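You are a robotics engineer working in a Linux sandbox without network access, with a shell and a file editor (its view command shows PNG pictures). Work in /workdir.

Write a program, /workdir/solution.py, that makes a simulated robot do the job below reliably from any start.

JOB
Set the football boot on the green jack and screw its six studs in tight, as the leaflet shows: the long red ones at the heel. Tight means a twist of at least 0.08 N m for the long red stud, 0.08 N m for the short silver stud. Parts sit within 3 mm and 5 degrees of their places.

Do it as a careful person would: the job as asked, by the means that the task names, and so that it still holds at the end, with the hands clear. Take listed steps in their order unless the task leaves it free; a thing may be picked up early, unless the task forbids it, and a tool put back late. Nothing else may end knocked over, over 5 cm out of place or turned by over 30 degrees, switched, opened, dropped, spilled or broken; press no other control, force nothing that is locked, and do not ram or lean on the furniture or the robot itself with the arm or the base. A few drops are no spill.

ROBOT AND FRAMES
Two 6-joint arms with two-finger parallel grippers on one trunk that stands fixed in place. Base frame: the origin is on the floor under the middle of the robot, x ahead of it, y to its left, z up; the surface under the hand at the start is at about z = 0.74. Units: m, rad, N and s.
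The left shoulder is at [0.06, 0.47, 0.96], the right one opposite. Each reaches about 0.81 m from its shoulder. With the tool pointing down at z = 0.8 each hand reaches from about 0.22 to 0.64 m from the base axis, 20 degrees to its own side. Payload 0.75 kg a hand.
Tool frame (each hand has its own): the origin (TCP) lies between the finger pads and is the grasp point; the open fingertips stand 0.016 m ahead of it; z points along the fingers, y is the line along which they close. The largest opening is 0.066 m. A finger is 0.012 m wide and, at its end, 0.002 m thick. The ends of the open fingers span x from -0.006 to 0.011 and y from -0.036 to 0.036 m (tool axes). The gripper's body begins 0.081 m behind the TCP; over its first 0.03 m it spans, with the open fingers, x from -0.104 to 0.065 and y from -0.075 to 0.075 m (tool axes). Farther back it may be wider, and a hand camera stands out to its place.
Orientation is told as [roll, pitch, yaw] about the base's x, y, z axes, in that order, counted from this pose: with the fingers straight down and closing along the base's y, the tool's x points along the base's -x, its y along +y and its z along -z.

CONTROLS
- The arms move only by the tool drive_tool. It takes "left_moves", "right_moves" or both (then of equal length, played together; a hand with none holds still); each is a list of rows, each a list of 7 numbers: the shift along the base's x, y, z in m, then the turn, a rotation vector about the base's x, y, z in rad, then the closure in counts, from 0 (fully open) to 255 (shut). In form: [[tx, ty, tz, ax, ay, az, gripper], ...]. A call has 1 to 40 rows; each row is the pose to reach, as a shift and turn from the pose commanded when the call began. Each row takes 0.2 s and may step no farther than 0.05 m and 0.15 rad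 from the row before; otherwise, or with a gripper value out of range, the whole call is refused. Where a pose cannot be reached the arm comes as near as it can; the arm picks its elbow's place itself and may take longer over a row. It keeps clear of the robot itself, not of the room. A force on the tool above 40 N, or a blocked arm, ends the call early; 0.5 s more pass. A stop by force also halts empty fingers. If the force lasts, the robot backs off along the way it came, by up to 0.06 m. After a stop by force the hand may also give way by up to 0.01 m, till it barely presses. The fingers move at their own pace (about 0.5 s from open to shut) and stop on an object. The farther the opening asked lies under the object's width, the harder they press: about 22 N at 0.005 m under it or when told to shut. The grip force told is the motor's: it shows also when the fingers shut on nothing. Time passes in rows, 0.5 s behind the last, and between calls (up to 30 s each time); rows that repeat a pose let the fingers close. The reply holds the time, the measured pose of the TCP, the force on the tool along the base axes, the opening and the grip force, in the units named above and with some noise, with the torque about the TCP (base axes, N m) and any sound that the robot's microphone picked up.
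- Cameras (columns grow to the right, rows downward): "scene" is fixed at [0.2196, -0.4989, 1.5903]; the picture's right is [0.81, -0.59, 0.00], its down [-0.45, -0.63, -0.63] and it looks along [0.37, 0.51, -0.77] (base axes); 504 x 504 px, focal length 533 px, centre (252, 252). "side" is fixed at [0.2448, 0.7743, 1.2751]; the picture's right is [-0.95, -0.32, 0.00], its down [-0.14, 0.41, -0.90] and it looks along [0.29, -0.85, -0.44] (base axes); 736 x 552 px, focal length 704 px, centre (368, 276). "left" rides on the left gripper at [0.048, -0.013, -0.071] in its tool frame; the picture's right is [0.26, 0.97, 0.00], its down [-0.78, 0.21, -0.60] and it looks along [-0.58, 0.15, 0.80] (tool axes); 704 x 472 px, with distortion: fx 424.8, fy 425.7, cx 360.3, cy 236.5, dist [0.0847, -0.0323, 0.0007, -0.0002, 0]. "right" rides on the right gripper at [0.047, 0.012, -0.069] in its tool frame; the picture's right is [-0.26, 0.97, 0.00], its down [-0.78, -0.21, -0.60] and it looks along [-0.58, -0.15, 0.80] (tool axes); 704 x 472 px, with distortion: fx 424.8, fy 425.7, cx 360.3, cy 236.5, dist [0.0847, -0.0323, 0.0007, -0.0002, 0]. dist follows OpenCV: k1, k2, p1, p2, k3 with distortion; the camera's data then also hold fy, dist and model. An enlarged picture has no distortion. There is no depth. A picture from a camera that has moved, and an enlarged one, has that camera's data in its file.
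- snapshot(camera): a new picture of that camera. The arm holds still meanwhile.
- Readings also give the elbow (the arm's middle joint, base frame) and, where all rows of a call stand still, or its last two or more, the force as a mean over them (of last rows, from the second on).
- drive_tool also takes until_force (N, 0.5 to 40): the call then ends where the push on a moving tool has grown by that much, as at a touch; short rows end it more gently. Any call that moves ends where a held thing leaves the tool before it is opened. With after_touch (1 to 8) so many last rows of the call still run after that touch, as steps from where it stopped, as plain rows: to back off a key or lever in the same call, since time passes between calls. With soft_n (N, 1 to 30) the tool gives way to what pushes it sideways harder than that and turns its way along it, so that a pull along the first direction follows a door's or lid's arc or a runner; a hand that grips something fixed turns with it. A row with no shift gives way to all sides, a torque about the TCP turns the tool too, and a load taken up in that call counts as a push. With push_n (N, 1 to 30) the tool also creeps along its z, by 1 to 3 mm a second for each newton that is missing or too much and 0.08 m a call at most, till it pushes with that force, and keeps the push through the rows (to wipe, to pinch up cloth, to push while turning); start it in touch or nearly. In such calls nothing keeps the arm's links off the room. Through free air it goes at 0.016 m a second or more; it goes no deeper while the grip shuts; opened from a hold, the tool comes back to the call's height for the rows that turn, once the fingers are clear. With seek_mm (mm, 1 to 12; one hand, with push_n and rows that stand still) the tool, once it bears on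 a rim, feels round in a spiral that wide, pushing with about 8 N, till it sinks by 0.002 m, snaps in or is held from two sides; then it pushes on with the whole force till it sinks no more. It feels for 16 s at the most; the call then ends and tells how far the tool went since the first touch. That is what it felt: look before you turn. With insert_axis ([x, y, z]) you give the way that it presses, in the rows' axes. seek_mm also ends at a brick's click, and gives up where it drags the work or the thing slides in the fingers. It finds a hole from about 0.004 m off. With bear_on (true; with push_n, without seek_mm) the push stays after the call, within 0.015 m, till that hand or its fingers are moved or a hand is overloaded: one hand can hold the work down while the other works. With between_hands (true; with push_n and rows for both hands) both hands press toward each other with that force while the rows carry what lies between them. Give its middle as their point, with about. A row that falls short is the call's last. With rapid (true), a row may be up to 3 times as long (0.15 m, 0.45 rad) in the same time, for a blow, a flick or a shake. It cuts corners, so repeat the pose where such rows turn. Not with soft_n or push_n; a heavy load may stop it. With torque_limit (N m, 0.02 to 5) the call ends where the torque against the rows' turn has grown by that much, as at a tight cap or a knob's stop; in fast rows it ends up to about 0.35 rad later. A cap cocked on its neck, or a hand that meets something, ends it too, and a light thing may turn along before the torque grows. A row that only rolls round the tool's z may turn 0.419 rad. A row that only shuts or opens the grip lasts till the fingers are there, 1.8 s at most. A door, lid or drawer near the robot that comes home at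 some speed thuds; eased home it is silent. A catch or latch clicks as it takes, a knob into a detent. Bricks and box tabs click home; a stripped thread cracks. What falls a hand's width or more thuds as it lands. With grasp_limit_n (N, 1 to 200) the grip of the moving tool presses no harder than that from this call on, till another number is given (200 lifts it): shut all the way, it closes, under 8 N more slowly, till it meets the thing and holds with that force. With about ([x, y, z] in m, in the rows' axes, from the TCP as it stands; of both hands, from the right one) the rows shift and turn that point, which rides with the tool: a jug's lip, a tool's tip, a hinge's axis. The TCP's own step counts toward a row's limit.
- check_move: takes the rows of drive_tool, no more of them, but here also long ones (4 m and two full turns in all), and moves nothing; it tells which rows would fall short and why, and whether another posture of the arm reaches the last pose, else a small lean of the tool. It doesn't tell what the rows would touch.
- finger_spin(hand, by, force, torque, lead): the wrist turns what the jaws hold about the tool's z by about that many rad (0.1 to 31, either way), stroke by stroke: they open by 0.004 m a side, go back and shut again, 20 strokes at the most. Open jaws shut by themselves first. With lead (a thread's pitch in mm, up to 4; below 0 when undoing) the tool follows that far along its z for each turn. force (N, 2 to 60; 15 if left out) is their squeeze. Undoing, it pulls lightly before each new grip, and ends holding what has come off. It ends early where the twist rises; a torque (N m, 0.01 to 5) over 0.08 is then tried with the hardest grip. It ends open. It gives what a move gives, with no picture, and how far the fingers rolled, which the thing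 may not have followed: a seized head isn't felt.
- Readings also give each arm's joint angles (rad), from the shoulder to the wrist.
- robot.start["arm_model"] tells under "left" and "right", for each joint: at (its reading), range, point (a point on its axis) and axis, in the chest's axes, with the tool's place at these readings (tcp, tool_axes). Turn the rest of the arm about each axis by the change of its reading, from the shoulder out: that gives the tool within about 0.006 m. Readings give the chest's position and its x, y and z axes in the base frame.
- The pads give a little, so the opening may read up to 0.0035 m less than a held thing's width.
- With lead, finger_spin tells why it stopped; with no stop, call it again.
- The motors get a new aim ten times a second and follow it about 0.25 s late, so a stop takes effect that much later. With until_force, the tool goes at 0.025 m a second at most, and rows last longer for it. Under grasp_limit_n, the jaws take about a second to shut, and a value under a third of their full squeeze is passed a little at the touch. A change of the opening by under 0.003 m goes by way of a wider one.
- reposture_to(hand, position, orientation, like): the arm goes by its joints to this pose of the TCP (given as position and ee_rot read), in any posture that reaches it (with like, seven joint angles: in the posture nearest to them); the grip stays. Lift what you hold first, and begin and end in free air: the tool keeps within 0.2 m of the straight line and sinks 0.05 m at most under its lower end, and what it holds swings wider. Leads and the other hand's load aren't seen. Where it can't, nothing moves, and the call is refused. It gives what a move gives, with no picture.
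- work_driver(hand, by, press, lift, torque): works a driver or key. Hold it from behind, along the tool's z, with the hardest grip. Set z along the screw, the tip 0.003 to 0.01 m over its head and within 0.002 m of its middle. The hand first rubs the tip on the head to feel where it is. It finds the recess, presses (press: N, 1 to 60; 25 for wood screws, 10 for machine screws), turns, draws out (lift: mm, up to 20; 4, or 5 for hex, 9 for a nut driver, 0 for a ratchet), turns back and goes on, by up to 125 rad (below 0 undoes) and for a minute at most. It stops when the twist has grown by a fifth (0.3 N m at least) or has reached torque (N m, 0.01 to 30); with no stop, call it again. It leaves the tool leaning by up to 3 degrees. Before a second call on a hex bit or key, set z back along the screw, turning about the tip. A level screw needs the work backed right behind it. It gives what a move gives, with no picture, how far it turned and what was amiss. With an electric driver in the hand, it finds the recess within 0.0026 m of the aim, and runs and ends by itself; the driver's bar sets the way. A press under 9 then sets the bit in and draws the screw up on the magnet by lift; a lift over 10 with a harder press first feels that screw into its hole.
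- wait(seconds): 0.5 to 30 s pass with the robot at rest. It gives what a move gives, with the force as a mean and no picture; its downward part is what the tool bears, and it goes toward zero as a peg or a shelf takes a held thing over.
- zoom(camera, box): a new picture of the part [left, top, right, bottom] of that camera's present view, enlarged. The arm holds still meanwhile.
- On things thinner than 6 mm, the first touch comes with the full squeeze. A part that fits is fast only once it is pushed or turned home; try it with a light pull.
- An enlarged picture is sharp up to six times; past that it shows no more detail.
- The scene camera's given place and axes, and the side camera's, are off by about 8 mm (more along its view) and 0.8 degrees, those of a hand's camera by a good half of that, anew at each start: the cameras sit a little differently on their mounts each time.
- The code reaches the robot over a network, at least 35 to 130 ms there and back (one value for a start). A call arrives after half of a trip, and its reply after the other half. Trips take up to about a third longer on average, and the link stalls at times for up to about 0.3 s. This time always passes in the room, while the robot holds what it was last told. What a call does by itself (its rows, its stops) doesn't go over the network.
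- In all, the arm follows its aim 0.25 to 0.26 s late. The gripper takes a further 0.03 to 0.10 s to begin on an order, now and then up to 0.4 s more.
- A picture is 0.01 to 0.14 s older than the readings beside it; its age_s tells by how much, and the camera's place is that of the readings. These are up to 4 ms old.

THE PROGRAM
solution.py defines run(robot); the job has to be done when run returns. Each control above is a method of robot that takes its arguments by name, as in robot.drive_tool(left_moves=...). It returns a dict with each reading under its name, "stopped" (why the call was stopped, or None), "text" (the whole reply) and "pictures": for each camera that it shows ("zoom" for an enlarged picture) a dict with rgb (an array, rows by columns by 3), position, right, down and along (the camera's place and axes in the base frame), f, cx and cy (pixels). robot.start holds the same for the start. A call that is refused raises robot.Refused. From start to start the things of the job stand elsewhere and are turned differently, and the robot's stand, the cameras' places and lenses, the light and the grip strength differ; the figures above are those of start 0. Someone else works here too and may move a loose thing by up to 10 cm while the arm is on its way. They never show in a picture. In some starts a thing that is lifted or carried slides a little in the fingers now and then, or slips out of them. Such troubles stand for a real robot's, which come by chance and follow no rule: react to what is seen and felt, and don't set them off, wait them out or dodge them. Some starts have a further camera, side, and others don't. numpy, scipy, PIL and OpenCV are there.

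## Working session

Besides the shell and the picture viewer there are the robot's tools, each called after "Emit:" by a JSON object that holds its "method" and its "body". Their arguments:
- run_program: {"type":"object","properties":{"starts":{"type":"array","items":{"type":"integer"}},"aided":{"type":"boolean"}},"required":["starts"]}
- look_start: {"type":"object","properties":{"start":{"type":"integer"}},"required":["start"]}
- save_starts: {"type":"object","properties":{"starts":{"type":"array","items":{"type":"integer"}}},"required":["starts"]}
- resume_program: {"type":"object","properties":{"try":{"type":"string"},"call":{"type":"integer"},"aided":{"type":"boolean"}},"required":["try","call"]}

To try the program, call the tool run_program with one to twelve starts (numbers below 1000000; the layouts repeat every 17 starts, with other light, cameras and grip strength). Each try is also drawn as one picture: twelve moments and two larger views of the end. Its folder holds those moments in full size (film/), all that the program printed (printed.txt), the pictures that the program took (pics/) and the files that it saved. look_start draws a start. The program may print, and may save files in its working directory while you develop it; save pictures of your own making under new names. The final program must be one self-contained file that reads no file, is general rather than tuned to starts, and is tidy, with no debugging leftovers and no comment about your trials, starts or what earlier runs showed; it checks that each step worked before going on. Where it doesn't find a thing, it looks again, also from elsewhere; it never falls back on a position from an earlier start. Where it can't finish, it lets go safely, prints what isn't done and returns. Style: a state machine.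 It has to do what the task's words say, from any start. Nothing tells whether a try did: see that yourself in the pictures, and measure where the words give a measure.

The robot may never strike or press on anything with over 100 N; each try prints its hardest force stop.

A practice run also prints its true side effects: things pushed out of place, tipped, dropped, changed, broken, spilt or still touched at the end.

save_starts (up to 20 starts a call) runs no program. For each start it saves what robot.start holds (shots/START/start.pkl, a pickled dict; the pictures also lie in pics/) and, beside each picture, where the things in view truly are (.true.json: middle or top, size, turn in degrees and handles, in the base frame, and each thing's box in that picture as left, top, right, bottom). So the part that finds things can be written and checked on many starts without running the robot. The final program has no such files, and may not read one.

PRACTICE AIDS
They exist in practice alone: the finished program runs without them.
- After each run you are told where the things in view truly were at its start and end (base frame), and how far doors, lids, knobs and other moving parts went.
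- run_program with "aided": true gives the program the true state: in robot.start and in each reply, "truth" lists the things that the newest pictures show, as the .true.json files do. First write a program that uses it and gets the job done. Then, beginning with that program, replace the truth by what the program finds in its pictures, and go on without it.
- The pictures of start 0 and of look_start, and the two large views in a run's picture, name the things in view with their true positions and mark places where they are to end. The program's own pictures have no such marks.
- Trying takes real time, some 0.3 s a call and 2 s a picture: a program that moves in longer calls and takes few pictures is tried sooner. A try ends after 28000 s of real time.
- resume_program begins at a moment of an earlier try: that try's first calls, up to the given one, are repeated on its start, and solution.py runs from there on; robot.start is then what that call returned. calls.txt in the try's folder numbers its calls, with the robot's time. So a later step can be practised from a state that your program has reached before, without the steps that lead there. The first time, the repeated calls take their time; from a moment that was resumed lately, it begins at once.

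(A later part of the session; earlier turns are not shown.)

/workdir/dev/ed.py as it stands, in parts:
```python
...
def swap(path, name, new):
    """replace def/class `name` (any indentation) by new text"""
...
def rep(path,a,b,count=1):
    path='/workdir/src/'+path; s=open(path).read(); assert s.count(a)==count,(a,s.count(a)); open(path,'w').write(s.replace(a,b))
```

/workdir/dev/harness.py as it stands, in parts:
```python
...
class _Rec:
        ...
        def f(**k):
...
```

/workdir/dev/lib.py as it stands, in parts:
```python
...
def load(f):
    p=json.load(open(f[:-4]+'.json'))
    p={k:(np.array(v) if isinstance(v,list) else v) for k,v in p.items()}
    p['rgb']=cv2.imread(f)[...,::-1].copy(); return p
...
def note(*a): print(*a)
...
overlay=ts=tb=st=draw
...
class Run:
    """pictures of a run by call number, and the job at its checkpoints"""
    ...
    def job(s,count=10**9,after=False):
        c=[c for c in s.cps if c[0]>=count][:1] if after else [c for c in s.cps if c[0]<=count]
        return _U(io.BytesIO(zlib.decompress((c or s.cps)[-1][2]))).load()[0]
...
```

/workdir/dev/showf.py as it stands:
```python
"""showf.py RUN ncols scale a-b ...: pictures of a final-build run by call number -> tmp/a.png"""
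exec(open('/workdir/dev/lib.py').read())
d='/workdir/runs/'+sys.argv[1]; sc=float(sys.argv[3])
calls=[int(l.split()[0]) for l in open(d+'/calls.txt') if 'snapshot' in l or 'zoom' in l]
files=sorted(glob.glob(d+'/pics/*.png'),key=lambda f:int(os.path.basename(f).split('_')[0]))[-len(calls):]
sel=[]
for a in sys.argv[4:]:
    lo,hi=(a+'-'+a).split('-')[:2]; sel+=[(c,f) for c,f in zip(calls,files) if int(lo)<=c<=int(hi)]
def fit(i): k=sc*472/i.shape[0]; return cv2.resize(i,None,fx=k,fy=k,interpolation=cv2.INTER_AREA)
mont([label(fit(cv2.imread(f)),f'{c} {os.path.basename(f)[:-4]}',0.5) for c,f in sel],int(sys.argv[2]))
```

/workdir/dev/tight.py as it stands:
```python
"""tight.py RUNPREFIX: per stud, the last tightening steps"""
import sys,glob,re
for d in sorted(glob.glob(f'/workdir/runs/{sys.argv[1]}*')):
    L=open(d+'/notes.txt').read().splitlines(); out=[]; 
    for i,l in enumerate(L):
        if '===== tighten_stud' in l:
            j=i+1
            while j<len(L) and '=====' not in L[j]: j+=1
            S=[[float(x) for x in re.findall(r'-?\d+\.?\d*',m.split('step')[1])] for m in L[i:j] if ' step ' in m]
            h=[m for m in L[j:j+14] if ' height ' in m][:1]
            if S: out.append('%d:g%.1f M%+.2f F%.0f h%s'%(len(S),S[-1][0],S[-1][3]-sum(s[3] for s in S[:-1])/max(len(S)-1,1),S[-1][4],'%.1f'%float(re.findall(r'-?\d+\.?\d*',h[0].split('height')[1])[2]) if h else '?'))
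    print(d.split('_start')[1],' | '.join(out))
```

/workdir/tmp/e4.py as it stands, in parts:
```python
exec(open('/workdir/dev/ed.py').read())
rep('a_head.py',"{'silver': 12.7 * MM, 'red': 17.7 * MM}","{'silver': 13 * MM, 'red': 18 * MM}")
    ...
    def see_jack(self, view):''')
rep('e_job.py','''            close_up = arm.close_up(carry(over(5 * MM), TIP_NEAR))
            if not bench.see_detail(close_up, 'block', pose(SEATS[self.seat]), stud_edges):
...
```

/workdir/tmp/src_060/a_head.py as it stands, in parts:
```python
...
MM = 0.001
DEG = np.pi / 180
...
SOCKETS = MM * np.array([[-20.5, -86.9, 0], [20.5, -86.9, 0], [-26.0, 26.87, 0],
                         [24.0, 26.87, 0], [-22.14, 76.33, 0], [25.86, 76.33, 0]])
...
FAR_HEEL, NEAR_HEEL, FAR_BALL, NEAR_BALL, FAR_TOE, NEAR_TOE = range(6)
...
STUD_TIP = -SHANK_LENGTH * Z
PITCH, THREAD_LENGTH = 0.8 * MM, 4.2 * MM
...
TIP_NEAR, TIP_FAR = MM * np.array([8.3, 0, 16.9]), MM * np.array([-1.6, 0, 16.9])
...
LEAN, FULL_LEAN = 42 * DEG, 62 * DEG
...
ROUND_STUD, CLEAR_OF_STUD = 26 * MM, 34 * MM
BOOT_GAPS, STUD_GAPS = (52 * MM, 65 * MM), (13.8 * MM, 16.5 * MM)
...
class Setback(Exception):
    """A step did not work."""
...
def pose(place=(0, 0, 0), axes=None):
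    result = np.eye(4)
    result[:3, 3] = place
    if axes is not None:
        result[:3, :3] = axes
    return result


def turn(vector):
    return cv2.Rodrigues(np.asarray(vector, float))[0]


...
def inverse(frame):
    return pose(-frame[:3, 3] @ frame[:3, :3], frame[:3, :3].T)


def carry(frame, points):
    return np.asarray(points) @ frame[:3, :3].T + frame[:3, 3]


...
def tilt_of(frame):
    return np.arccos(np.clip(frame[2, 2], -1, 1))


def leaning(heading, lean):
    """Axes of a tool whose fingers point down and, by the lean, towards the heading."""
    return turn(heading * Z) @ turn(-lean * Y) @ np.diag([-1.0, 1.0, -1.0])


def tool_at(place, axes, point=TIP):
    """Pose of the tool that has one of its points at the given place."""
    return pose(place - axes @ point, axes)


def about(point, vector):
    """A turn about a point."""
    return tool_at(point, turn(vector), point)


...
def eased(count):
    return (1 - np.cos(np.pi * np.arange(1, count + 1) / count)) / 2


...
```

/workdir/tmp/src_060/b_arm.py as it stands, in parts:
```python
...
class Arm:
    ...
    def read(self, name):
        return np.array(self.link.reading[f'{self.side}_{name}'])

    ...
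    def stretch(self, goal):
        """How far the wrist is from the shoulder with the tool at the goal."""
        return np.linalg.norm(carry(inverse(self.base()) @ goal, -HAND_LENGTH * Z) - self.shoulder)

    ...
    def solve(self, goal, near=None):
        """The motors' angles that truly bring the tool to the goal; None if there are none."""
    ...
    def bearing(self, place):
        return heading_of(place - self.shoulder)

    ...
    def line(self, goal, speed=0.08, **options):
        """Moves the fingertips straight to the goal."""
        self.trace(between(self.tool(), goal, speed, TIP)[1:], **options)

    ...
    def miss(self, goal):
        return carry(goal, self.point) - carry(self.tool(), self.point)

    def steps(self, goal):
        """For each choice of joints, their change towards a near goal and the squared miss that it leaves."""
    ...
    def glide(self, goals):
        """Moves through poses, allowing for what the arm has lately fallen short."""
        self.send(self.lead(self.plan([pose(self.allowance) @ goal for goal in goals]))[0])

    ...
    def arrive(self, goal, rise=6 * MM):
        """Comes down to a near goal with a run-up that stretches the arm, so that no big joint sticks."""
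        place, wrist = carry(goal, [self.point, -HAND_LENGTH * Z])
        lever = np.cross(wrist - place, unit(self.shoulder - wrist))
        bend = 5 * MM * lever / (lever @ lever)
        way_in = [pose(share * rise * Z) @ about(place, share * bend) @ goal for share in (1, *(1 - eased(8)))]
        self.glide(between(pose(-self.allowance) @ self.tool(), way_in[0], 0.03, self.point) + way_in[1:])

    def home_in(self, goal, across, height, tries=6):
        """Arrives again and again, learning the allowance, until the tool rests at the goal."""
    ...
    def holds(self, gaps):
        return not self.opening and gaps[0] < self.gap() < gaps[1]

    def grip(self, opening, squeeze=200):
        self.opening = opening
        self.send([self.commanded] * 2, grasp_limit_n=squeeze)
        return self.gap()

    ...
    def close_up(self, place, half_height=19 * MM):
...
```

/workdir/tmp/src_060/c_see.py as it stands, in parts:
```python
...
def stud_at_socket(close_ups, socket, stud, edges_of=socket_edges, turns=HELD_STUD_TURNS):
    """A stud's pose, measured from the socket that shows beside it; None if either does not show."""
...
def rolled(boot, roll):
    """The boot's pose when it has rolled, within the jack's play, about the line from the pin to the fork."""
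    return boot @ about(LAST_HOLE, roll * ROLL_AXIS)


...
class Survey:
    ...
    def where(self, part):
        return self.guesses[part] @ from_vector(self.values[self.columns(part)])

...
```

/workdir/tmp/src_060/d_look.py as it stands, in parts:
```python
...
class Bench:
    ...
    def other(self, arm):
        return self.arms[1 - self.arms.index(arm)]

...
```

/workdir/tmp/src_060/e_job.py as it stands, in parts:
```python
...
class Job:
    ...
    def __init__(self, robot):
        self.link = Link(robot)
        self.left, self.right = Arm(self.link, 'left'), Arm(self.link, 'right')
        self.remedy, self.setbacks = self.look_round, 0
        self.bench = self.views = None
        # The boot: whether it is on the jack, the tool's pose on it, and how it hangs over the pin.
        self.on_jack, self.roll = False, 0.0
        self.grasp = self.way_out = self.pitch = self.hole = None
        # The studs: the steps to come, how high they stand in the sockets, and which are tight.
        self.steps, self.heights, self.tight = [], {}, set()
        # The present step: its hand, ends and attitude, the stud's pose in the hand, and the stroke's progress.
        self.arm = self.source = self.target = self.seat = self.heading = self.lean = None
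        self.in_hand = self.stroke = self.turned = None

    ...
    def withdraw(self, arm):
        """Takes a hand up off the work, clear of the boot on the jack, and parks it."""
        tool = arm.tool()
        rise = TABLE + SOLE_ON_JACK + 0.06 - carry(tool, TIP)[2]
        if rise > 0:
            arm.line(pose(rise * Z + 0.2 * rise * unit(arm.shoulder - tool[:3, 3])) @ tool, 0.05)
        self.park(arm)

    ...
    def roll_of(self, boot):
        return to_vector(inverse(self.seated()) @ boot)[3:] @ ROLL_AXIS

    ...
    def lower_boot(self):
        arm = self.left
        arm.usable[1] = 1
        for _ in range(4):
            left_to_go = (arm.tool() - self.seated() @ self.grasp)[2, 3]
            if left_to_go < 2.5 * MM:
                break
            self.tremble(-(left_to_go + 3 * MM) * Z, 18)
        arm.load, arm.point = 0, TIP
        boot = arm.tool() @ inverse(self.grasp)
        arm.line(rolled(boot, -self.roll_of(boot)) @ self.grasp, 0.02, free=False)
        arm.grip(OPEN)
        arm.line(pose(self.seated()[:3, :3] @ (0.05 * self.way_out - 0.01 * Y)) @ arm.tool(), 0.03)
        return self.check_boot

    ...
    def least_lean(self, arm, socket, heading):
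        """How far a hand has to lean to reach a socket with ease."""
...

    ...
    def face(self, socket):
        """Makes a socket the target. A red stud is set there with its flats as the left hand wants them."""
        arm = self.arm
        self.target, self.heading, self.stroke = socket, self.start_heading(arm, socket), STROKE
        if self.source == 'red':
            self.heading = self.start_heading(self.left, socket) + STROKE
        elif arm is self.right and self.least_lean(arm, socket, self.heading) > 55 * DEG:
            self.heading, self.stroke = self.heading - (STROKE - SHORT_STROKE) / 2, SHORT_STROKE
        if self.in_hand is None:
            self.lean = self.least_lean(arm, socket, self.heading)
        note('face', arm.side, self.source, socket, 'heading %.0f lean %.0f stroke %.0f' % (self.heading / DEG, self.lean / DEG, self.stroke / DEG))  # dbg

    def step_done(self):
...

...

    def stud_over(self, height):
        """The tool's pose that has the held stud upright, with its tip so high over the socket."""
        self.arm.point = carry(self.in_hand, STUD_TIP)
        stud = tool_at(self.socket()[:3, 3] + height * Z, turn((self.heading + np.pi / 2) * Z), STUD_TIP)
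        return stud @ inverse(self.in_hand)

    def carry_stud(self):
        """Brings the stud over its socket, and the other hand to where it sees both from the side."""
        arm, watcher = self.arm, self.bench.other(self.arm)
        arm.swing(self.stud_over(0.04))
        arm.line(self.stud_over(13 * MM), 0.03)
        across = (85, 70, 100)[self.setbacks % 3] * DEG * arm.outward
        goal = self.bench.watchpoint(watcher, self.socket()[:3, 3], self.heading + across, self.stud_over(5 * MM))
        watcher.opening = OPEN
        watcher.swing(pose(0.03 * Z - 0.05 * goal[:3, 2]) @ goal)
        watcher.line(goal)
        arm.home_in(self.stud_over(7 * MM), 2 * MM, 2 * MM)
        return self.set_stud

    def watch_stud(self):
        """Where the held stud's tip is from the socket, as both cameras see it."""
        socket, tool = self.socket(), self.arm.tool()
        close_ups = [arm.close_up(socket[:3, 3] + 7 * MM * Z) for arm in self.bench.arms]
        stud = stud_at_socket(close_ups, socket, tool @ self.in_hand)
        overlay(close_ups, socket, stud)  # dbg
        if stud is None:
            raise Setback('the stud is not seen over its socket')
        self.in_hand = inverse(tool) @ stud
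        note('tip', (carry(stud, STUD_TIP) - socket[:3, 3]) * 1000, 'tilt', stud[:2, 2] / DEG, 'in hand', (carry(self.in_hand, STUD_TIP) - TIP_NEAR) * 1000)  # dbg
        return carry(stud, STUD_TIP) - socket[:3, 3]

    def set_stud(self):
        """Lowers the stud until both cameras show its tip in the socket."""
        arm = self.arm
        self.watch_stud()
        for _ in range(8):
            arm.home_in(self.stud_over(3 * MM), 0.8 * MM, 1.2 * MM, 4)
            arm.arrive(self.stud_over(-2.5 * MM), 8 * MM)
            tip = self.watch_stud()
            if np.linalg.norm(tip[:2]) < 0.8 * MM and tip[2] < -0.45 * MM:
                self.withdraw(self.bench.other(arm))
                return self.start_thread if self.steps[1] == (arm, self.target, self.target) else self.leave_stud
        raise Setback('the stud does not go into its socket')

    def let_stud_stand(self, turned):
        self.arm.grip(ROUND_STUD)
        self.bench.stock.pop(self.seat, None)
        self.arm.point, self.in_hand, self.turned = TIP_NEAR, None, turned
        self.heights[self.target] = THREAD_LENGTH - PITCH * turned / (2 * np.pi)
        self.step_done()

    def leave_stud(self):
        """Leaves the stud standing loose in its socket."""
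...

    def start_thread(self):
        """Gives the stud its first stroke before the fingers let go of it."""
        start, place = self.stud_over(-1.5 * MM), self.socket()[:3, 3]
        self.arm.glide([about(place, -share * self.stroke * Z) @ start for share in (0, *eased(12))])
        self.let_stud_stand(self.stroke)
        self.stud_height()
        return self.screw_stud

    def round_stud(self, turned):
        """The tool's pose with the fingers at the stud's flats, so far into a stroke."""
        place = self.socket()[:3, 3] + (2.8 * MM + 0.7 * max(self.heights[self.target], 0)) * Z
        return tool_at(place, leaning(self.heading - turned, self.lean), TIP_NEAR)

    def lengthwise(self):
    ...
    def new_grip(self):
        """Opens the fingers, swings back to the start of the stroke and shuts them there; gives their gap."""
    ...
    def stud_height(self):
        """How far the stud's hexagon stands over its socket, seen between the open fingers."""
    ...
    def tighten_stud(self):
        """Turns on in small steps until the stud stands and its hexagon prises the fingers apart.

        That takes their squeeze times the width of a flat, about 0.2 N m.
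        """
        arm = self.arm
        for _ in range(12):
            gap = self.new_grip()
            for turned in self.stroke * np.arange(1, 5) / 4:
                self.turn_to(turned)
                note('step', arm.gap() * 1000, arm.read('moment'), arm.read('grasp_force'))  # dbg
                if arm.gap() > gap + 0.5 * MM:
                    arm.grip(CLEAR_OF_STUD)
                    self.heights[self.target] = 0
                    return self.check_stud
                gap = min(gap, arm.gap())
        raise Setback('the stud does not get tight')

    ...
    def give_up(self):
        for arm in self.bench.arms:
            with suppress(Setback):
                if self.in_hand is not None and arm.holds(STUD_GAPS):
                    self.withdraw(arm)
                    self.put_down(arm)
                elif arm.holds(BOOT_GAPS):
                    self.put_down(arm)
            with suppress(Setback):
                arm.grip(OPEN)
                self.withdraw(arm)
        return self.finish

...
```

View /workdir/tmp/a.png

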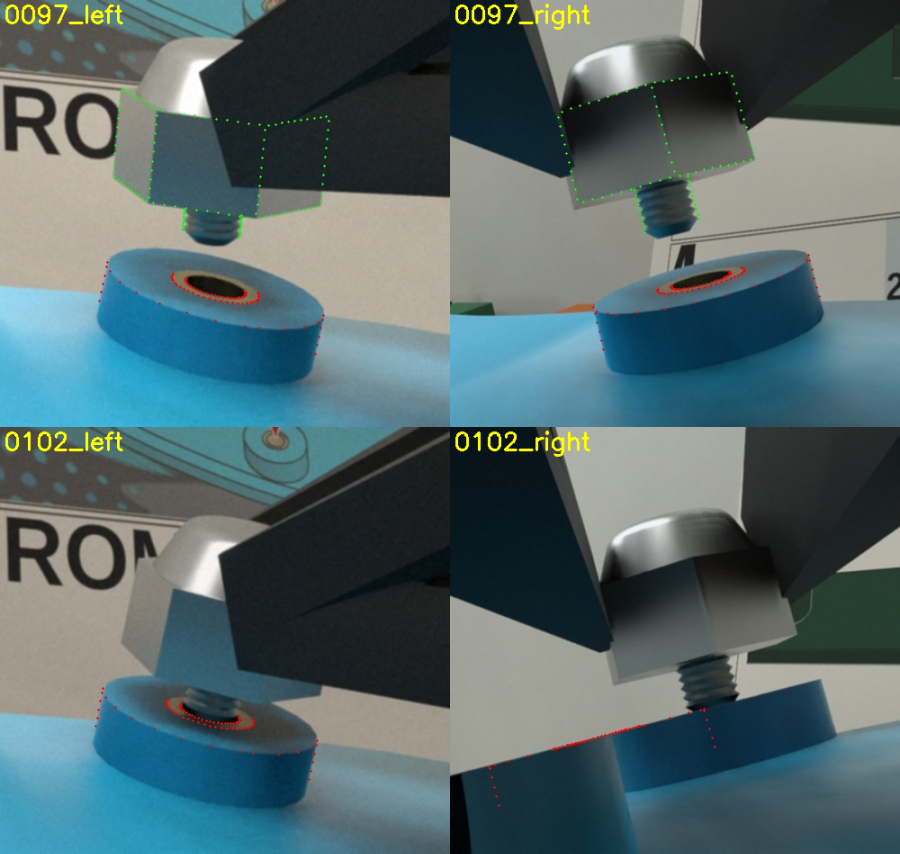

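```bash
cd /workdir && cat > tmp/l.py <<'E'
import json,numpy as np,glob,re
from scipy.spatial.transform import Rotation as R
M=[0.04786, 0.01282, -0.07003, -0.44838, -0.5819, 1.75895]
for n in (1116,1119,1133,1140):
    p=json.load(open(f'runs/061_start243215/pics/{n}_zoom.json'))
    A=R.from_matrix(np.array([p['right'],p['down'],p['along']]).T).as_matrix()@R.from_rotvec(M[3:]).as_matrix().T
    t=np.array(p['position'])-A@M[:3]
    print(n,'lean %.1f'%np.degrees(np.arccos(-A[2,2])),t.round(4),'stretch %.3f'%np.linalg.norm(t-0.2*A[:,2]-[0.06,-0.47,0.96]))
num=lambda s:[float(x) for x in re.findall(r'-?\d+\.?\d*(?:e-?\d+)?',s)]
rows=[]
for d in sorted(glob.glob('runs/04[0-9]*')+glob.glob('runs/05*')+glob.glob('runs/06*')):
    try: L=open(d+'/notes.txt').read().splitlines()
    except OSError: continue
    first=False
    for l in L:
        if ' face ' in l: f=l.split('face ')[1].split(); first=True
        if first and ' tip [' in l and 'in hand' in l:
            v=num(l.split(' tip ')[1]); h=np.radians(float(f[4])); lean=np.radians(float(f[6])); first=False
            fw=v[3]*np.cos(h)+v[4]*np.sin(h); down=v[5]*np.sin(lean)+v[7]*np.cos(lean); ahead=-v[5]*np.cos(lean)+v[7]*np.sin(lean)
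            rows.append((fw,down,ahead,v[6]))
            if abs(fw)>2.5 or abs(down-7.5)>2.5 or abs(ahead)>2.2: print(d,f[:3],f[6],'tilt fw %.1f down %.1f ahead %.1f y %.1f'%rows[-1])
rows=np.array(rows); print(len(rows),rows.mean(0).round(2),rows.std(0).round(2))
E
python tmp/l.py
```

```text
1116 lean 49.9 [ 0.6067 -0.299   0.8014] stretch 0.438
1119 lean 49.9 [ 0.618  -0.2887  0.7894] stretch 0.452
1133 lean 49.7 [0.5374 0.0564 0.9289] stretch 0.567
1140 lean 50.0 [0.5373 0.0579 0.9218] stretch 0.566
runs/044_start35 ['right', 'red', '1'] 50 tilt fw 0.9 down 6.6 ahead -2.6 y 0.2
runs/046_start37 ['right', 'red', '1'] 48 tilt fw -0.2 down 7.6 ahead -3.1 y 0.4
runs/046_start39 ['left', '3', '0'] 52 tilt fw -0.0 down 10.0 ahead 1.3 y 0.2
runs/046_start39 ['left', '3', '1'] 52 tilt fw 0.2 down 10.3 ahead 0.3 y -0.2
runs/046_start40 ['right', 'red', '1'] 48 tilt fw -0.3 down 9.0 ahead -3.6 y 1.4
runs/046_start5 ['left', '3', '0'] 52 tilt fw 1.7 down 12.9 ahead -1.2 y -0.0
runs/046_start5 ['left', '3', '1'] 52 tilt fw -0.4 down 12.5 ahead -1.0 y -0.3
runs/046_start50 ['right', 'silver', '3'] 42 tilt fw 1.1 down 7.6 ahead 2.7 y -0.3
runs/047_start61 ['right', 'red', '1'] 48 tilt fw -0.4 down 6.8 ahead -2.4 y 0.8
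runs/047_start75 ['left', '1', '0'] 42 tilt fw -0.2 down 5.0 ahead -0.1 y -0.2
runs/052_start73 ['left', '3', '0'] 52 tilt fw 1.0 down 11.3 ahead -0.2 y -0.1
runs/052_start73 ['left', '3', '1'] 52 tilt fw 0.0 down 10.9 ahead -1.0 y -0.1
runs/062_start297624 ['right', 'silver', '2'] 62 tilt fw 6.2 down 9.0 ahead 0.6 y 0.7
runs/062_start328496 ['left', '3', '0'] 52 tilt fw 2.1 down 12.0 ahead 0.2 y -0.3
runs/062_start328496 ['left', '3', '1'] 52 tilt fw 0.1 down 10.4 ahead 0.4 y -0.3
runs/062_start358892 ['right', 'silver', '4'] 54 tilt fw 3.3 down 6.1 ahead 0.5 y -1.0
runs/062_start358892 ['left', '3', '0'] 54 tilt fw 0.2 down 10.7 ahead -0.5 y -0.7
runs/062_start358892 ['left', '3', '1'] 54 tilt fw -0.0 down 10.4 ahead -1.8 y -0.6
315 [ 0.04  7.25  0.08 -0.09] [0.63 1.13 0.89 0.58]
```

```bash
cd /workdir && python dev/showf.py 061_start243215 2 0.9 1060-1068; sed -n '1058,1076p;1140,1153p' runs/061_start243215/calls.txt | tr '\n' ';'
```

```text
1058 2512.1 s drive_tool;1059 2515.1 s drive_tool;1060 2515.2 s zoom;1061 2515.4 s zoom;1062 2518.8 s drive_tool;1063 2522.0 s drive_tool;1064 2525.1 s drive_tool;1065 2528.4 s drive_tool;1066 2531.4 s drive_tool;1067 2531.5 s zoom;1068 2531.7 s zoom;1069 2534.0 s drive_tool;1070 2537.8 s drive_tool;1071 2540.3 s drive_tool;1072 2545.5 s drive_tool;1073 2550.6 s drive_tool;1074 2550.7 s snapshot;1075 2556.0 s drive_tool;1076 2561.3 s drive_tool;1140 2770.4 s snapshot;1141 2775.1 s drive_tool;1142 2780.3 s drive_tool;1143 2782.5 s drive_tool;1144 2786.5 s drive_tool;1145 2788.7 s drive_tool;1146 2790.6 s drive_tool;1147 2794.4 s drive_tool;1148 2795.7 s drive_tool;1149 2797.7 s drive_tool;1150 2802.8 s drive_tool;1151 2807.8 s drive_tool;1152 2808.0 s snapshot;1153 2813.3 s drive_tool;
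```

View /workdir/tmp/a.png

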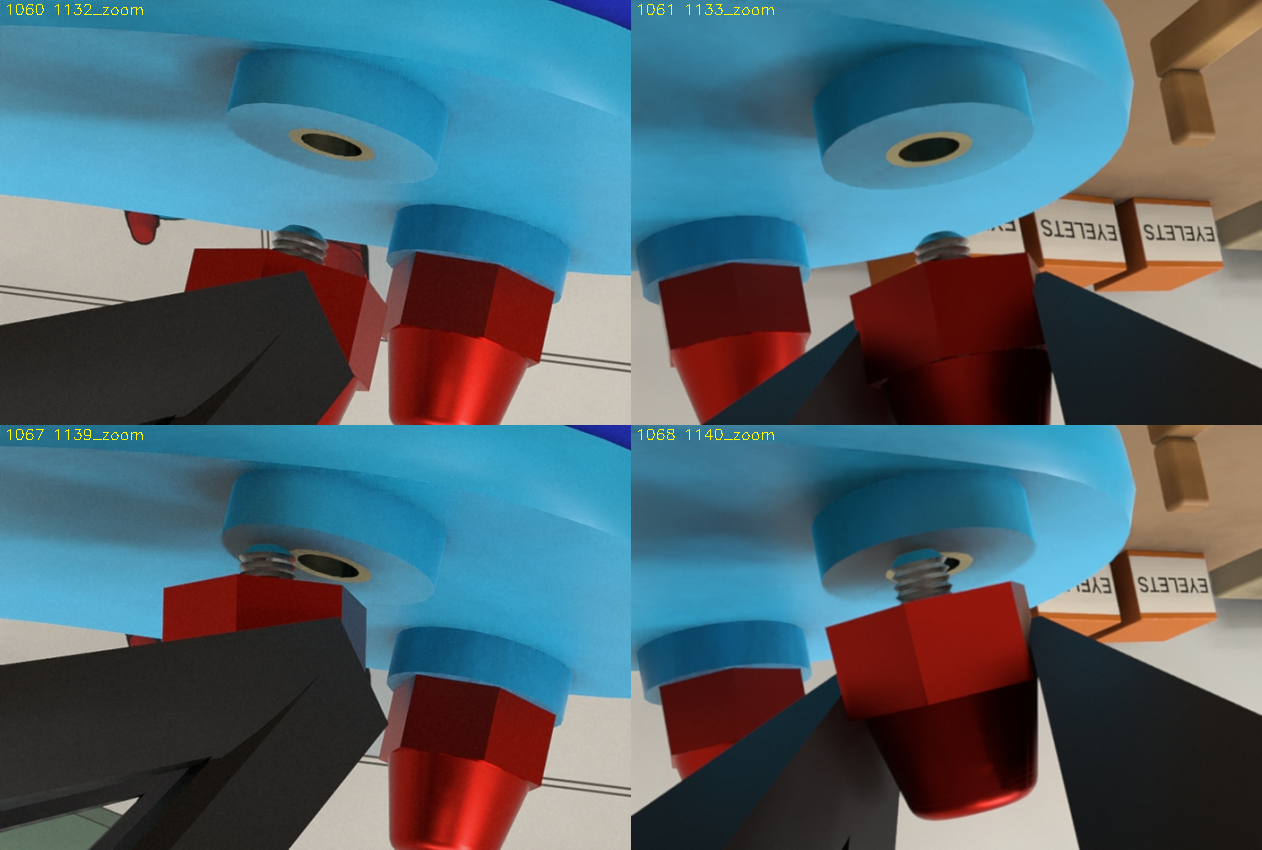

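```bash
cd /workdir; python dev/tight.py 062; python dev/tight.py 052 | awk -F'|' 'NF>6'; python dev/tight.py 047 | awk -F'|' 'NF>6'; python dev/tight.py 046 | awk -F'|' 'NF>6'; n=$(grep -n "SETBACK the stud is not seen in" runs/062_start358892/notes.txt | head -1 | cut -d: -f1); sed -n "$((n-12)),$((n+62))p" runs/062_start358892/notes.txt | cut -c1-150
```

```text
243215 15:g15.8 M+0.30 F33 h-0.0 | 15:g16.0 M+0.11 F33 h0.0 | 15:g15.8 M+0.27 F33 h-0.0 | 15:g15.8 M+0.24 F33 h-0.1 | 15:g15.8 M+0.37 F33 h0.1 | 15:g16.0 M+0.28 F33 h-0.0
297624 
328496 20:g15.7 M+0.17 F26 h-0.1 | 16:g16.0 M+0.21 F28 h-0.2 | 19:g16.0 M+0.21 F27 h-0.0 | 16:g16.0 M+0.26 F27 h0.0 | 15:g16.1 M+0.19 F27 h0.1 | 15:g16.0 M+0.22 F27 h0.0
358892 20:g15.6 M+0.28 F33 h-0.0 | 24:g16.0 M+0.37 F33 h-0.2 | 15:g15.8 M+0.28 F33 h? | 3:g16.0 M+0.39 F33 h? | 3:g15.8 M+0.35 F33 h-0.0 | 12:g15.8 M+0.28 F32 h0.1 | 15:g16.0 M+0.30 F33 h0.0 | 15:g16.0 M+0.32 F32 h0.1
71 15:g16.0 M+0.33 F33 h0.0 | 15:g16.0 M+0.25 F33 h-0.0 | 15:g16.0 M+0.27 F33 h-0.7 | 3:g15.6 M+0.26 F33 h-0.3 | 15:g16.0 M+0.23 F33 h-0.1 | 15:g16.0 M+0.28 F33 h-0.0 | 15:g16.0 M+0.33 F33 h-0.0
72 15:g15.8 M+0.26 F33 h-0.0 | 15:g15.9 M+0.32 F33 h0.0 | 15:g15.7 M+0.29 F33 h-0.7 | 3:g15.8 M+0.36 F33 h-0.3 | 15:g15.8 M+0.24 F33 h? | 3:g15.8 M+0.34 F33 h-0.1 | 11:g15.9 M+0.36 F33 h0.1 | 15:g15.9 M+0.35 F33 h0.0
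9101 15:g15.9 M+0.31 F33 h? | 3:g15.9 M+0.28 F32 h-0.0 | 15:g15.9 M+0.26 F33 h0.0 | 19:g16.1 M+0.26 F33 h0.1 | 15:g15.9 M+0.25 F33 h-0.0 | 15:g16.1 M+0.32 F33 h0.0 | 15:g15.9 M+0.28 F33 h-0.0
123460 15:g15.8 M+0.30 F32 h0.0 | 15:g15.8 M+0.31 F33 h-0.1 | 15:g15.8 M+0.34 F34 h0.0 | 15:g15.6 M+0.18 F33 h-0.7 | 3:g15.8 M+0.29 F32 h-0.0 | 19:g15.8 M+0.32 F33 h-0.0 | 15:g15.8 M+0.24 F32 h-0.0
777766 19:g15.6 M+0.28 F32 h0.1 | 15:g16.0 M+0.28 F32 h0.0 | 16:g16.0 M+0.38 F32 h-0.6 | 4:g15.6 M+0.25 F32 h-0.4 | 15:g15.6 M+0.35 F31 h-0.0 | 15:g16.0 M+0.30 F32 h0.0 | 15:g16.0 M+0.22 F32 h-0.0
43 15:g15.6 M+0.16 F29 h-3.1 | 3:g16.0 M+0.22 F29 h0.1 | 11:g15.8 M+0.17 F29 h-0.0 | 11:g15.6 M+0.28 F29 h-0.2 | 15:g15.8 M+0.22 F29 h-0.0 | 11:g16.0 M+0.28 F29 h0.1 | 15:g16.0 M+0.26 F29 h0.0
45 15:g15.9 M+0.28 F33 h0.0 | 15:g15.9 M+0.22 F33 h0.0 | 19:g15.9 M+0.27 F33 h0.0 | 15:g15.9 M+0.29 F33 h? | 3:g15.9 M+0.33 F33 h-0.1 | 15:g15.9 M+0.28 F33 h0.0 | 15:g15.9 M+0.28 F32 h-0.0
693 1556s step 14.8 [ 0.33 -0.08  0.05] 32.8
694 1558s step 14.8 [ 0.24 -0.15  0.12] 32.7
697 1565s grip 0.52 [ 0.2  -0.41  0.15] gap 14.8
698 1567s step 14.8 [-0.02  0.21  0.13] 32.7
699 1569s step 14.8 [0.18 0.01 0.12] 33.1
700 1570s step 15.8 [ 0.1  -0.05  0.35] 33.0
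701 1572s ===== check_stud
703 1578s arrived [-0.21  0.81  0.03] allowance [0.4  1.55 2.13]
704 1582s arrived [ 0.95 -0.51  0.04] allowance [0.87 1.29 2.15]
705 1585s arrived [-0.22 -0.22 -0.65] allowance [0.76 1.18 1.83]
708 1589s socket 0.36 [-2.28 -6.18]
708 1589s stud [0.26] [ 1.    1.    0.16 -0.1 ]
708 1589s SETBACK the stud is not seen in its socket
708 1589s [(' boot', 0.61, 0.03, 0.844, 178.0, 3), ('board', 0.607, 0.333, 0.787, -164.0, 0)]
708 1589s [('s', 0.585, -0.046, 0.903, 126.0, 3), ('s', 0.632, -0.048, 0.9, 117.0, 3), ('s', 0.638, 0.002, 0.9, 119.0, 3)]
708 1589s ===== recover_stud
711 1597s ===== inspect_boot
713 1602s roll -4.5 score 0.34 [21 26 32 32 23 24 24 23 20 17 16 13 10 10  9]
713 1602s SETBACK the boot has rolled on the jack
713 1602s [(' boot', 0.61, 0.03, 0.844, 178.0, 3), ('board', 0.607, 0.333, 0.787, -164.0, 0)]
713 1602s [('s', 0.585, -0.046, 0.903, 126.0, 3), ('s', 0.632, -0.048, 0.9, 117.0, 3), ('s', 0.638, 0.002, 0.9, 119.0, 3)]
713 1602s ===== level_boot
716 1609s arrived [-0.65  0.24  0.62] allowance [ 0.41  0.21 -1.08]
717 1612s arrived [ 0.14 -0.19 -0.29] allowance [ 0.52  0.07 -1.31]
720 1618s levelled [-2.28 -1.2  -0.8 ] 0.0192
723 1626s ===== inspect_boot
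725 1631s roll -1.5 score 0.37 [ 9 13 14 20 30 36 33 24 19 19 17 16 11  9  8]
726 1636s ===== begin_step
726 1636s face right 5 5 heading 69 lean 44 stroke 60
726 1636s ===== come_round_stud
729 1643s detail boot right score 0.39 surprise 2.9 [ 1.23 -0.25]
730 1646s arrived [-0.69 -0.72 -0.37] allowance [0.21 0.61 1.54]
731 1649s arrived [ 0.39  0.24 -0.07] allowance [0.4  0.73 1.5 ]
732 1649s detail boot right score 0.40 surprise 1.8 [0.57 0.41]
733 1652s arrived [0.19 0.11 0.29] allowance [0.55 0.82 1.73]
734 1652s socket 0.45 [0.33 0.  ]
734 1652s stud [0.45] [ 0.   -1.   -0.01  0.  ]
734 1652s height [ 0.07 -0.04 -0.01] expected 0.00 off [0.32 0.  ]
734 1652s ===== screw_stud
734 1652s ===== tighten_stud
735 1654s grip -0.01 [0.19 0.11 0.29] gap 16.9
736 1656s step 16.3 [-0.05  0.21  0.08] 33.2
737 1657s step 14.8 [ 0.08 -0.23 -0.03] 32.5
738 1659s step 16 [0.17 0.   0.42] 33.3
739 1661s ===== check_stud
741 1667s arrived [-0.08  0.06  0.46] allowance [0.49 0.86 2.1 ]
744 1671s socket 0.38 [-1.8  -7.34]
744 1671s stud [0.25] [ 0.    1.    0.1  -0.06]
744 1671s SETBACK the stud is not seen in its socket
744 1671s [(' boot', 0.61, 0.03, 0.844, 179.0, 2), ('board', 0.607, 0.333, 0.787, -164.0, 0)]
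744 1671s [('s', 0.584, -0.046, 0.903, 126.0, 2), ('s', 0.632, -0.048, 0.901, 117.0, 2), ('s', 0.637, 0.002, 0.901, 120.0, 2)]
744 1671s ===== recover_stud
747 1680s ===== inspect_boot
749 1684s roll -3.0 score 0.33 [17 20 25 31 33 25 23 25 24 23 19 15 13 10 10]
749 1684s SETBACK the boot has rolled on the jack
749 1684s [(' boot', 0.61, 0.03, 0.844, 179.0, 2), ('board', 0.607, 0.333, 0.787, -164.0, 0)]
749 1684s [('s', 0.584, -0.046, 0.903, 126.0, 2), ('s', 0.632, -0.048, 0.901, 117.0, 2), ('s', 0.637, 0.002, 0.901, 120.0, 2)]
749 1684s ===== level_boot
752 1692s arrived [ 0.54 -0.05  1.41] allowance [ 0.95  0.03 -0.18]
753 1695s arrived [ 0.09  0.03 -0.37] allowance [ 1.    0.04 -0.37]
754 1698s arrived [-0.59  0.49 -0.89] allowance [ 0.53  0.44 -1.08]
757 1703s levelled [-1.02 -1.    0.12] 0.0192
760 1712s ===== inspect_boot
762 1717s roll -1.0 score 0.36 [ 8  8 11 12 15 26 35 30 22 16 17 17 14 11 10]
763 1722s ===== begin_step
763 1722s face right 5 5 heading 69 lean 44 stroke 60
763 1722s ===== come_round_stud
766 1729s detail boot right score 0.39 surprise 3.0 [ 0.57 -0.98]
767 1732s arrived [-0.26 -0.73  0.06] allowance [0.28 0.28 2.14]
768 1732s detail boot right score 0.43 surprise 2.4 [0.9 0. ]
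769 1735s arrived [-0.38  0.01 -1.36] allowance [-0.02  0.29  1.05]
770 1735s socket 0.48 [ 0.25 -0.25]
770 1735s stud [0.45] [ 0.    0.   -0.01  0.  ]
770 1735s height [ 0.07 -0.04 -0.02] expected 0.00 off [ 0.24 -0.24]
770 1735s ===== screw_stud
```

```bash
cd /workdir && cat > tmp/e.py <<'E'
exec(open('/workdir/dev/ed.py').read())
swap('e_job.py','stud_over','''
    def stud_over(self, height):
        """The tool's pose that has the held stud's tip so high over the socket, as upright as the arm can."""
        self.arm.point, place = carry(self.in_hand, STUD_TIP), self.socket()[:3, 3] + height * Z
        upright = tool_at(place, turn((self.heading + np.pi / 2) * Z), STUD_TIP) @ inverse(self.in_hand)
        lean = np.pi - tilt_of(upright)
        excess = lean - np.clip(lean, self.lean - 4 * DEG, min(self.lean + 7 * DEG, FULL_LEAN + DEG))
        return about(place, excess * upright[:3, 1]) @ upright
''')
swap('e_job.py','watch_stud','''
    def stud_is_in(self):
        """Measures with both cameras how the stud sits in the fingers; tells whether its tip is in the socket."""
        socket, tool = self.socket(), self.arm.tool()
        close_ups = [arm.close_up(socket[:3, 3] + 7 * MM * Z) for arm in self.bench.arms]
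        stud = stud_at_socket(close_ups, socket, tool @ self.in_hand)
        overlay(close_ups, socket, stud)  # dbg
        if stud is None:
            raise Setback('the stud is not seen over its socket')
        self.in_hand, tip = inverse(tool) @ stud, carry(stud, STUD_TIP) - socket[:3, 3]
        note('tip', tip * 1000, 'tilt', stud[:2, 2] / DEG, 'in hand', (carry(self.in_hand, STUD_TIP) - TIP_NEAR) * 1000)  # dbg
        return np.linalg.norm(tip[:2]) < 0.8 * MM and tip[2] < -0.45 * MM
''')
swap('e_job.py','set_stud','''
    def set_stud(self):
        """Lowers the stud until both cameras show its tip in the socket."""
        arm = self.arm
        for _ in range(8):
            if self.stud_is_in():
                return self.start_thread
            arm.home_in(self.stud_over(3 * MM), 0.8 * MM, 1.2 * MM, 4)
            arm.arrive(self.stud_over(-2.5 * MM), 8 * MM)
            with suppress(Setback):
                if self.stud_is_in():
                    return self.start_thread
            arm.line(pose(5 * MM * Z) @ arm.tool(), 0.008, free=False)
        raise Setback('the stud does not go into its socket')
''')
swap('e_job.py','let_stud_stand','''
    def let_stud_stand(self, turned):
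        self.arm.grip(ROUND_STUD)
        self.bench.stock.pop(self.seat, None)
        self.arm.point, self.in_hand, self.turned, self.remedy = TIP_NEAR, None, turned, self.recover_stud
        self.heights[self.target] = THREAD_LENGTH - PITCH * turned / (2 * np.pi)
        self.step_done()
''')
swap('e_job.py','start_thread','''
    def start_thread(self):
        """Gives the stud its first stroke before the fingers let go, if it is upright and this hand's to turn."""
        arm, self.remedy = self.arm, self.leave_stud
        self.withdraw(self.bench.other(arm))
        start, place = self.stud_over(-1.5 * MM), self.socket()[:3, 3]
        if self.steps[1] != (arm, self.target, self.target) or tilt_of(start @ self.in_hand) > DEG:
            return self.leave_stud
        arm.glide([about(place, -share * self.stroke * Z) @ start for share in (0, *eased(12))])
        self.let_stud_stand(self.stroke)
        self.stud_height()
        return self.screw_stud
''')
rep('e_job.py','''        arm = self.arm
        for _ in range(12):
            gap = self.new_grip()''','''        arm = self.arm
        if self.felt_tight == self.target:
            self.felt_tight = None
            return self.check_stud
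        for _ in range(12):
            gap = self.new_grip()''')
rep('e_job.py',"                    self.heights[self.target] = 0\n","                    self.heights[self.target], self.felt_tight = 0, self.target\n")
rep('e_job.py',"""about 0.2 N m.
""","""about 0.2 N m. A stud that has just stood
        but could not be checked is not turned again, which would roll the boot anew.
""")
rep('e_job.py',"self.in_hand = self.stroke = self.turned = None","self.in_hand = self.stroke = self.turned = self.felt_tight = None")
rep('e_job.py',"""        self.withdraw(self.bench.other(arm))
        if self.in_hand is None or not arm.holds(STUD_GAPS):""","""        self.withdraw(self.bench.other(arm))
        if self.in_hand is not None and arm.adrift and np.linalg.norm(arm.miss(self.stud_over(0))) < 0.02:
            return self.leave_stud
        if self.in_hand is None or not arm.holds(STUD_GAPS):""")
rep('e_job.py',"""        arm.line(rolled(boot, -self.roll_of(boot)) @ self.grasp, 0.02, free=False)
""","""        with suppress(Setback):
            arm.line(rolled(boot, -self.roll_of(boot)) @ self.grasp, 0.02, free=False)
""")
E
python tmp/e.py; sed -n 1,90p dev/lib.py | cut -c1-200
```

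```text
import glob,json,pickle,sys,os,time
for _f in sorted(glob.glob('/workdir/src/*.py')): exec(compile(open(_f).read(),_f,'exec'))
np.set_printoptions(precision=2,suppress=True,linewidth=200)
def load(f):
    p=json.load(open(f[:-4]+'.json'))
    p={k:(np.array(v) if isinstance(v,list) else v) for k,v in p.items()}
    p['rgb']=cv2.imread(f)[...,::-1].copy(); return p
class FakeRobot:
    class Refused(Exception): pass
    def __init__(s,start): s.start=start
import io,zlib
def note(*a): print(*a)
def draw(*a): pass
overlay=ts=tb=st=draw
def checkpoint(*a): pass
def peek(*a,**k): pass
class _U(pickle.Unpickler):
    def persistent_load(s,i): return None if i in('robot','none') else globals()[i[6:]]
class Run:
    """pictures of a run by call number, and the job at its checkpoints"""
    def __init__(s,name):
        s.d='/workdir/runs/'+name; s.log=pickle.load(open(s.d+'/log.pkl','rb')); s.cps=pickle.load(open(s.d+'/cps.pkl','rb'))
        files=sorted([f for f in glob.glob(s.d+'/pics/*.png')],key=lambda f:int(os.path.basename(f).split('_')[0]))
        s.pics={}; last=s.log[0][2]; items=[]
        for n,k,r in s.log[1:]:
            if 'left_position' in r: last=r
            for c in r['pictures']: items.append((r['count'],c,k.get('camera'),last,r))
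        for f,(count,c,cam,last,r) in zip(files[-len(items):],items): s.pics[count]=(f,cam,last,r['pictures'][c])
    def job(s,count=10**9,after=False):
        c=[c for c in s.cps if c[0]>=count][:1] if after else [c for c in s.cps if c[0]<=count]
        return _U(io.BytesIO(zlib.decompress((c or s.cps)[-1][2]))).load()[0]
    def view(s,count,job=None):
        f,cam,last,p=s.pics[count]; job=job or s.job(count); job.link.reading=last
        return View(dict(p,rgb=cv2.imread(f)[...,::-1].copy()),getattr(job,cam,None)),job
def mont(ims,nc,out='/workdir/tmp/a.png',sc=1):
    ims=[cv2.resize(np.ascontiguousarray(i),None,fx=sc,fy=sc,interpolation=cv2.INTER_AREA if sc<1 else cv2.INTER_CUBIC) for i in ims]
    H=max(i.shape[0] for i in ims); W=max(i.shape[1] for i in ims); M=np.zeros(((len(ims)+nc-1)//nc*H,nc*W,3),np.uint8)
    for k,i in enumerate(ims): M[k//nc*H:,k%nc*W:][:i.shape[0],:i.shape[1]]=i
    cv2.imwrite(out,M)
def label(im,t,sc=0.6): im=np.ascontiguousarray(im); cv2.putText(im,str(t),(4,int(28*sc)),0,sc,(0,255,255),1+(sc>0.7)); return im
def gravity(arm,joints):
    frame, points, axes = arm.chain(joints)
    weights = ((2, 11.8, (points[1] + points[2]) / 2), (3, 9.8, (points[2] + points[4]) / 2), (4, 3.9, points[4]), (6, 9.8, carry(frame, [-0.008, 0, -0.11])))
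    torque = np.zeros(6)
    for count, weight, centre in weights: torque[:count] -= weight * np.cross(axes[:count], centre - points[:count])[:, 2]
    return torque
def moves(R):
    """(count, arm, q before, commanded joint path, q after, reply) for every drive_tool"""
    job=R.job(0,True); job.link.reading=R.log[0][2]; out=[]
    for n,k,r in R.log[1:]:
        if 'refused' in r: continue
        if n=='reposture_to': getattr(job,k['hand']).commanded=pose(k['position'],leaning(k['orientation'][2],0))
        if n=='snapshot' and k['camera'] in('left','right'):
            a=getattr(job,k['camera']); p=r['pictures'][a.side]; T=pose(p['position'],np.array([p['right'],p['down'],p['along']]).T)@inverse(from_vector(MOUNTS[a.side]))
            a.reading_offset=(a.reading_offset+T[:3,3]-a.read('position'))/2
        if n=='drive_tool':
            for a in (job.left,job.right):
                if a.side+'_moves' in k:
                    q0=a.joints(); C=[pose(a.commanded[:3,3]+w[:3],turn(w[3:6])@a.commanded[:3,:3]) for w in k[a.side+'_moves']]
                    qc=[q0]
                    for c in [a.commanded]+C:
                        x=a.unchain(c,qc[-1]); qc.append(qc[-1] if x is None else x)
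                    job.link.reading=r; a.commanded=a.read_pose() if r['stopped'] else C[-1]
                    out.append((r['count'],a,q0,np.array(qc[1:]),a.joints(),r))
        if 'left_position' in r: job.link.reading=r
    return out
def refresh(blob):
    job,cams=_U(io.BytesIO(zlib.decompress(blob))).load(); new=Job(FakeRobot(pickle.load(open('/workdir/shots/0/start.pkl','rb'))))
    job.link.robot=new.link.robot
    for a,b in ((job,new),(job.left,new.left),(job.right,new.right),(job.bench,new.bench),(job.bench.survey,new.bench.survey),(job.link,new.link)):
        for k,v in b.__dict__.items(): a.__dict__.setdefault(k,v)
    class P(pickle.Pickler):
        def persistent_id(s,o):
            if isinstance(o,FakeRobot): return 'robot'
            if isinstance(o,type) and globals().get(o.__name__) is o and o.__module__==Job.__module__: return 'class '+o.__name__
    b=io.BytesIO(); P(b).dump((job,cams)); return zlib.compress(b.getvalue())
def truth_of(s):
    T={}
    for f in glob.glob(f'/workdir/shots/{s%17}/**/*.true.json',recursive=True):
        for v in json.load(open(f)).values():
            if isinstance(v,list) and v and isinstance(v[0],dict):
                for t in v: T[t['name']]=t
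    return T
```

```bash
cd /workdir && cat > tmp/lv.py <<'E'
exec(open('/workdir/dev/lib.py').read())
for name in ('062_start328496','062_start358892','046_start5','046_start39','052_start73','062_start243215'):
    R=Run(name); job=R.job(400); arm=job.left; boot=job.bench.where('boot')
    for use_rolled in (0,1):
      s=''
      for roll in (-2,-5,-8):
        for socket, aside in ((NEAR_HEEL, 45 * DEG), (NEAR_HEEL, 20 * DEG), (NEAR_BALL, 20 * DEG)):
            place = carry(boot, SOCKETS[socket] - 3.5 * MM * Z)
            heading = arm.bearing(place) - aside * arm.outward
            lean = job.least_lean(arm, socket, heading)
            if lean < (FULL_LEAN if not use_rolled else 55*DEG): break
        level = tool_at(place + turn(heading * Z) @ (1.5 * MM * X), leaning(heading, lean), TIP_NEAR)
        start = rolled(boot, roll*DEG) @ inverse(boot) @ level
        s+=' | r%d s%d a%.0f l%.0f: %.0f %.0f %.0f %s'%(roll,socket,aside/DEG,lean/DEG,*[1000*arm.stretch(pose(h*Z)@start) for h in (0,.02,.05)],[None if arm.solve(g) is None else round(float(arm.solve(g)[4]),2) for g in (pose(.05*Z)@start,level)])
      print(name,s)
E
python tmp/lv.py
```

```text
062_start328496  | r-2 s1 a45 l42: 568 572 579 [1.21, 1.02] | r-5 s1 a45 l42: 583 587 594 [1.34, 1.02] | r-8 s1 a45 l42: 598 601 608 [None, 1.02]
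062_start328496  | r-2 s1 a45 l42: 568 572 579 [1.21, 1.02] | r-5 s1 a45 l42: 583 587 594 [1.34, 1.02] | r-8 s1 a45 l42: 598 601 608 [None, 1.02]
062_start358892  | r-2 s1 a45 l42: 568 572 579 [1.21, 1.02] | r-5 s1 a45 l42: 583 587 594 [1.34, 1.02] | r-8 s1 a45 l42: 597 601 608 [None, 1.02]
062_start358892  | r-2 s1 a45 l42: 568 572 579 [1.21, 1.02] | r-5 s1 a45 l42: 583 587 594 [1.34, 1.02] | r-8 s1 a45 l42: 597 601 608 [None, 1.02]
046_start5  | r-2 s1 a45 l42: 567 571 578 [1.2, 1.02] | r-5 s1 a45 l42: 582 585 592 [1.33, 1.02] | r-8 s1 a45 l42: 596 600 607 [None, 1.02]
046_start5  | r-2 s1 a45 l42: 567 571 578 [1.2, 1.02] | r-5 s1 a45 l42: 582 585 592 [1.33, 1.02] | r-8 s1 a45 l42: 596 600 607 [None, 1.02]
046_start39  | r-2 s1 a45 l42: 567 571 578 [1.2, 1.02] | r-5 s1 a45 l42: 582 586 593 [1.33, 1.02] | r-8 s1 a45 l42: 597 600 607 [None, 1.02]
046_start39  | r-2 s1 a45 l42: 567 571 578 [1.2, 1.02] | r-5 s1 a45 l42: 582 586 593 [1.33, 1.02] | r-8 s1 a45 l42: 597 600 607 [None, 1.02]
052_start73  | r-2 s1 a45 l42: 568 572 579 [1.21, 1.02] | r-5 s1 a45 l42: 583 587 594 [1.34, 1.02] | r-8 s1 a45 l42: 598 601 608 [None, 1.02]
052_start73  | r-2 s1 a45 l42: 568 572 579 [1.21, 1.02] | r-5 s1 a45 l42: 583 587 594 [1.34, 1.02] | r-8 s1 a45 l42: 598 601 608 [None, 1.02]
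062_start243215  | r-2 s1 a45 l42: 556 560 567 [1.16, 0.99] | r-5 s1 a45 l42: 570 574 581 [1.27, 0.99] | r-8 s1 a45 l42: 584 588 595 [1.4, 0.99]
062_start243215  | r-2 s1 a45 l42: 556 560 567 [1.16, 0.99] | r-5 s1 a45 l42: 570 574 581 [1.27, 0.99] | r-8 s1 a45 l42: 584 588 595 [1.4, 0.99]
```

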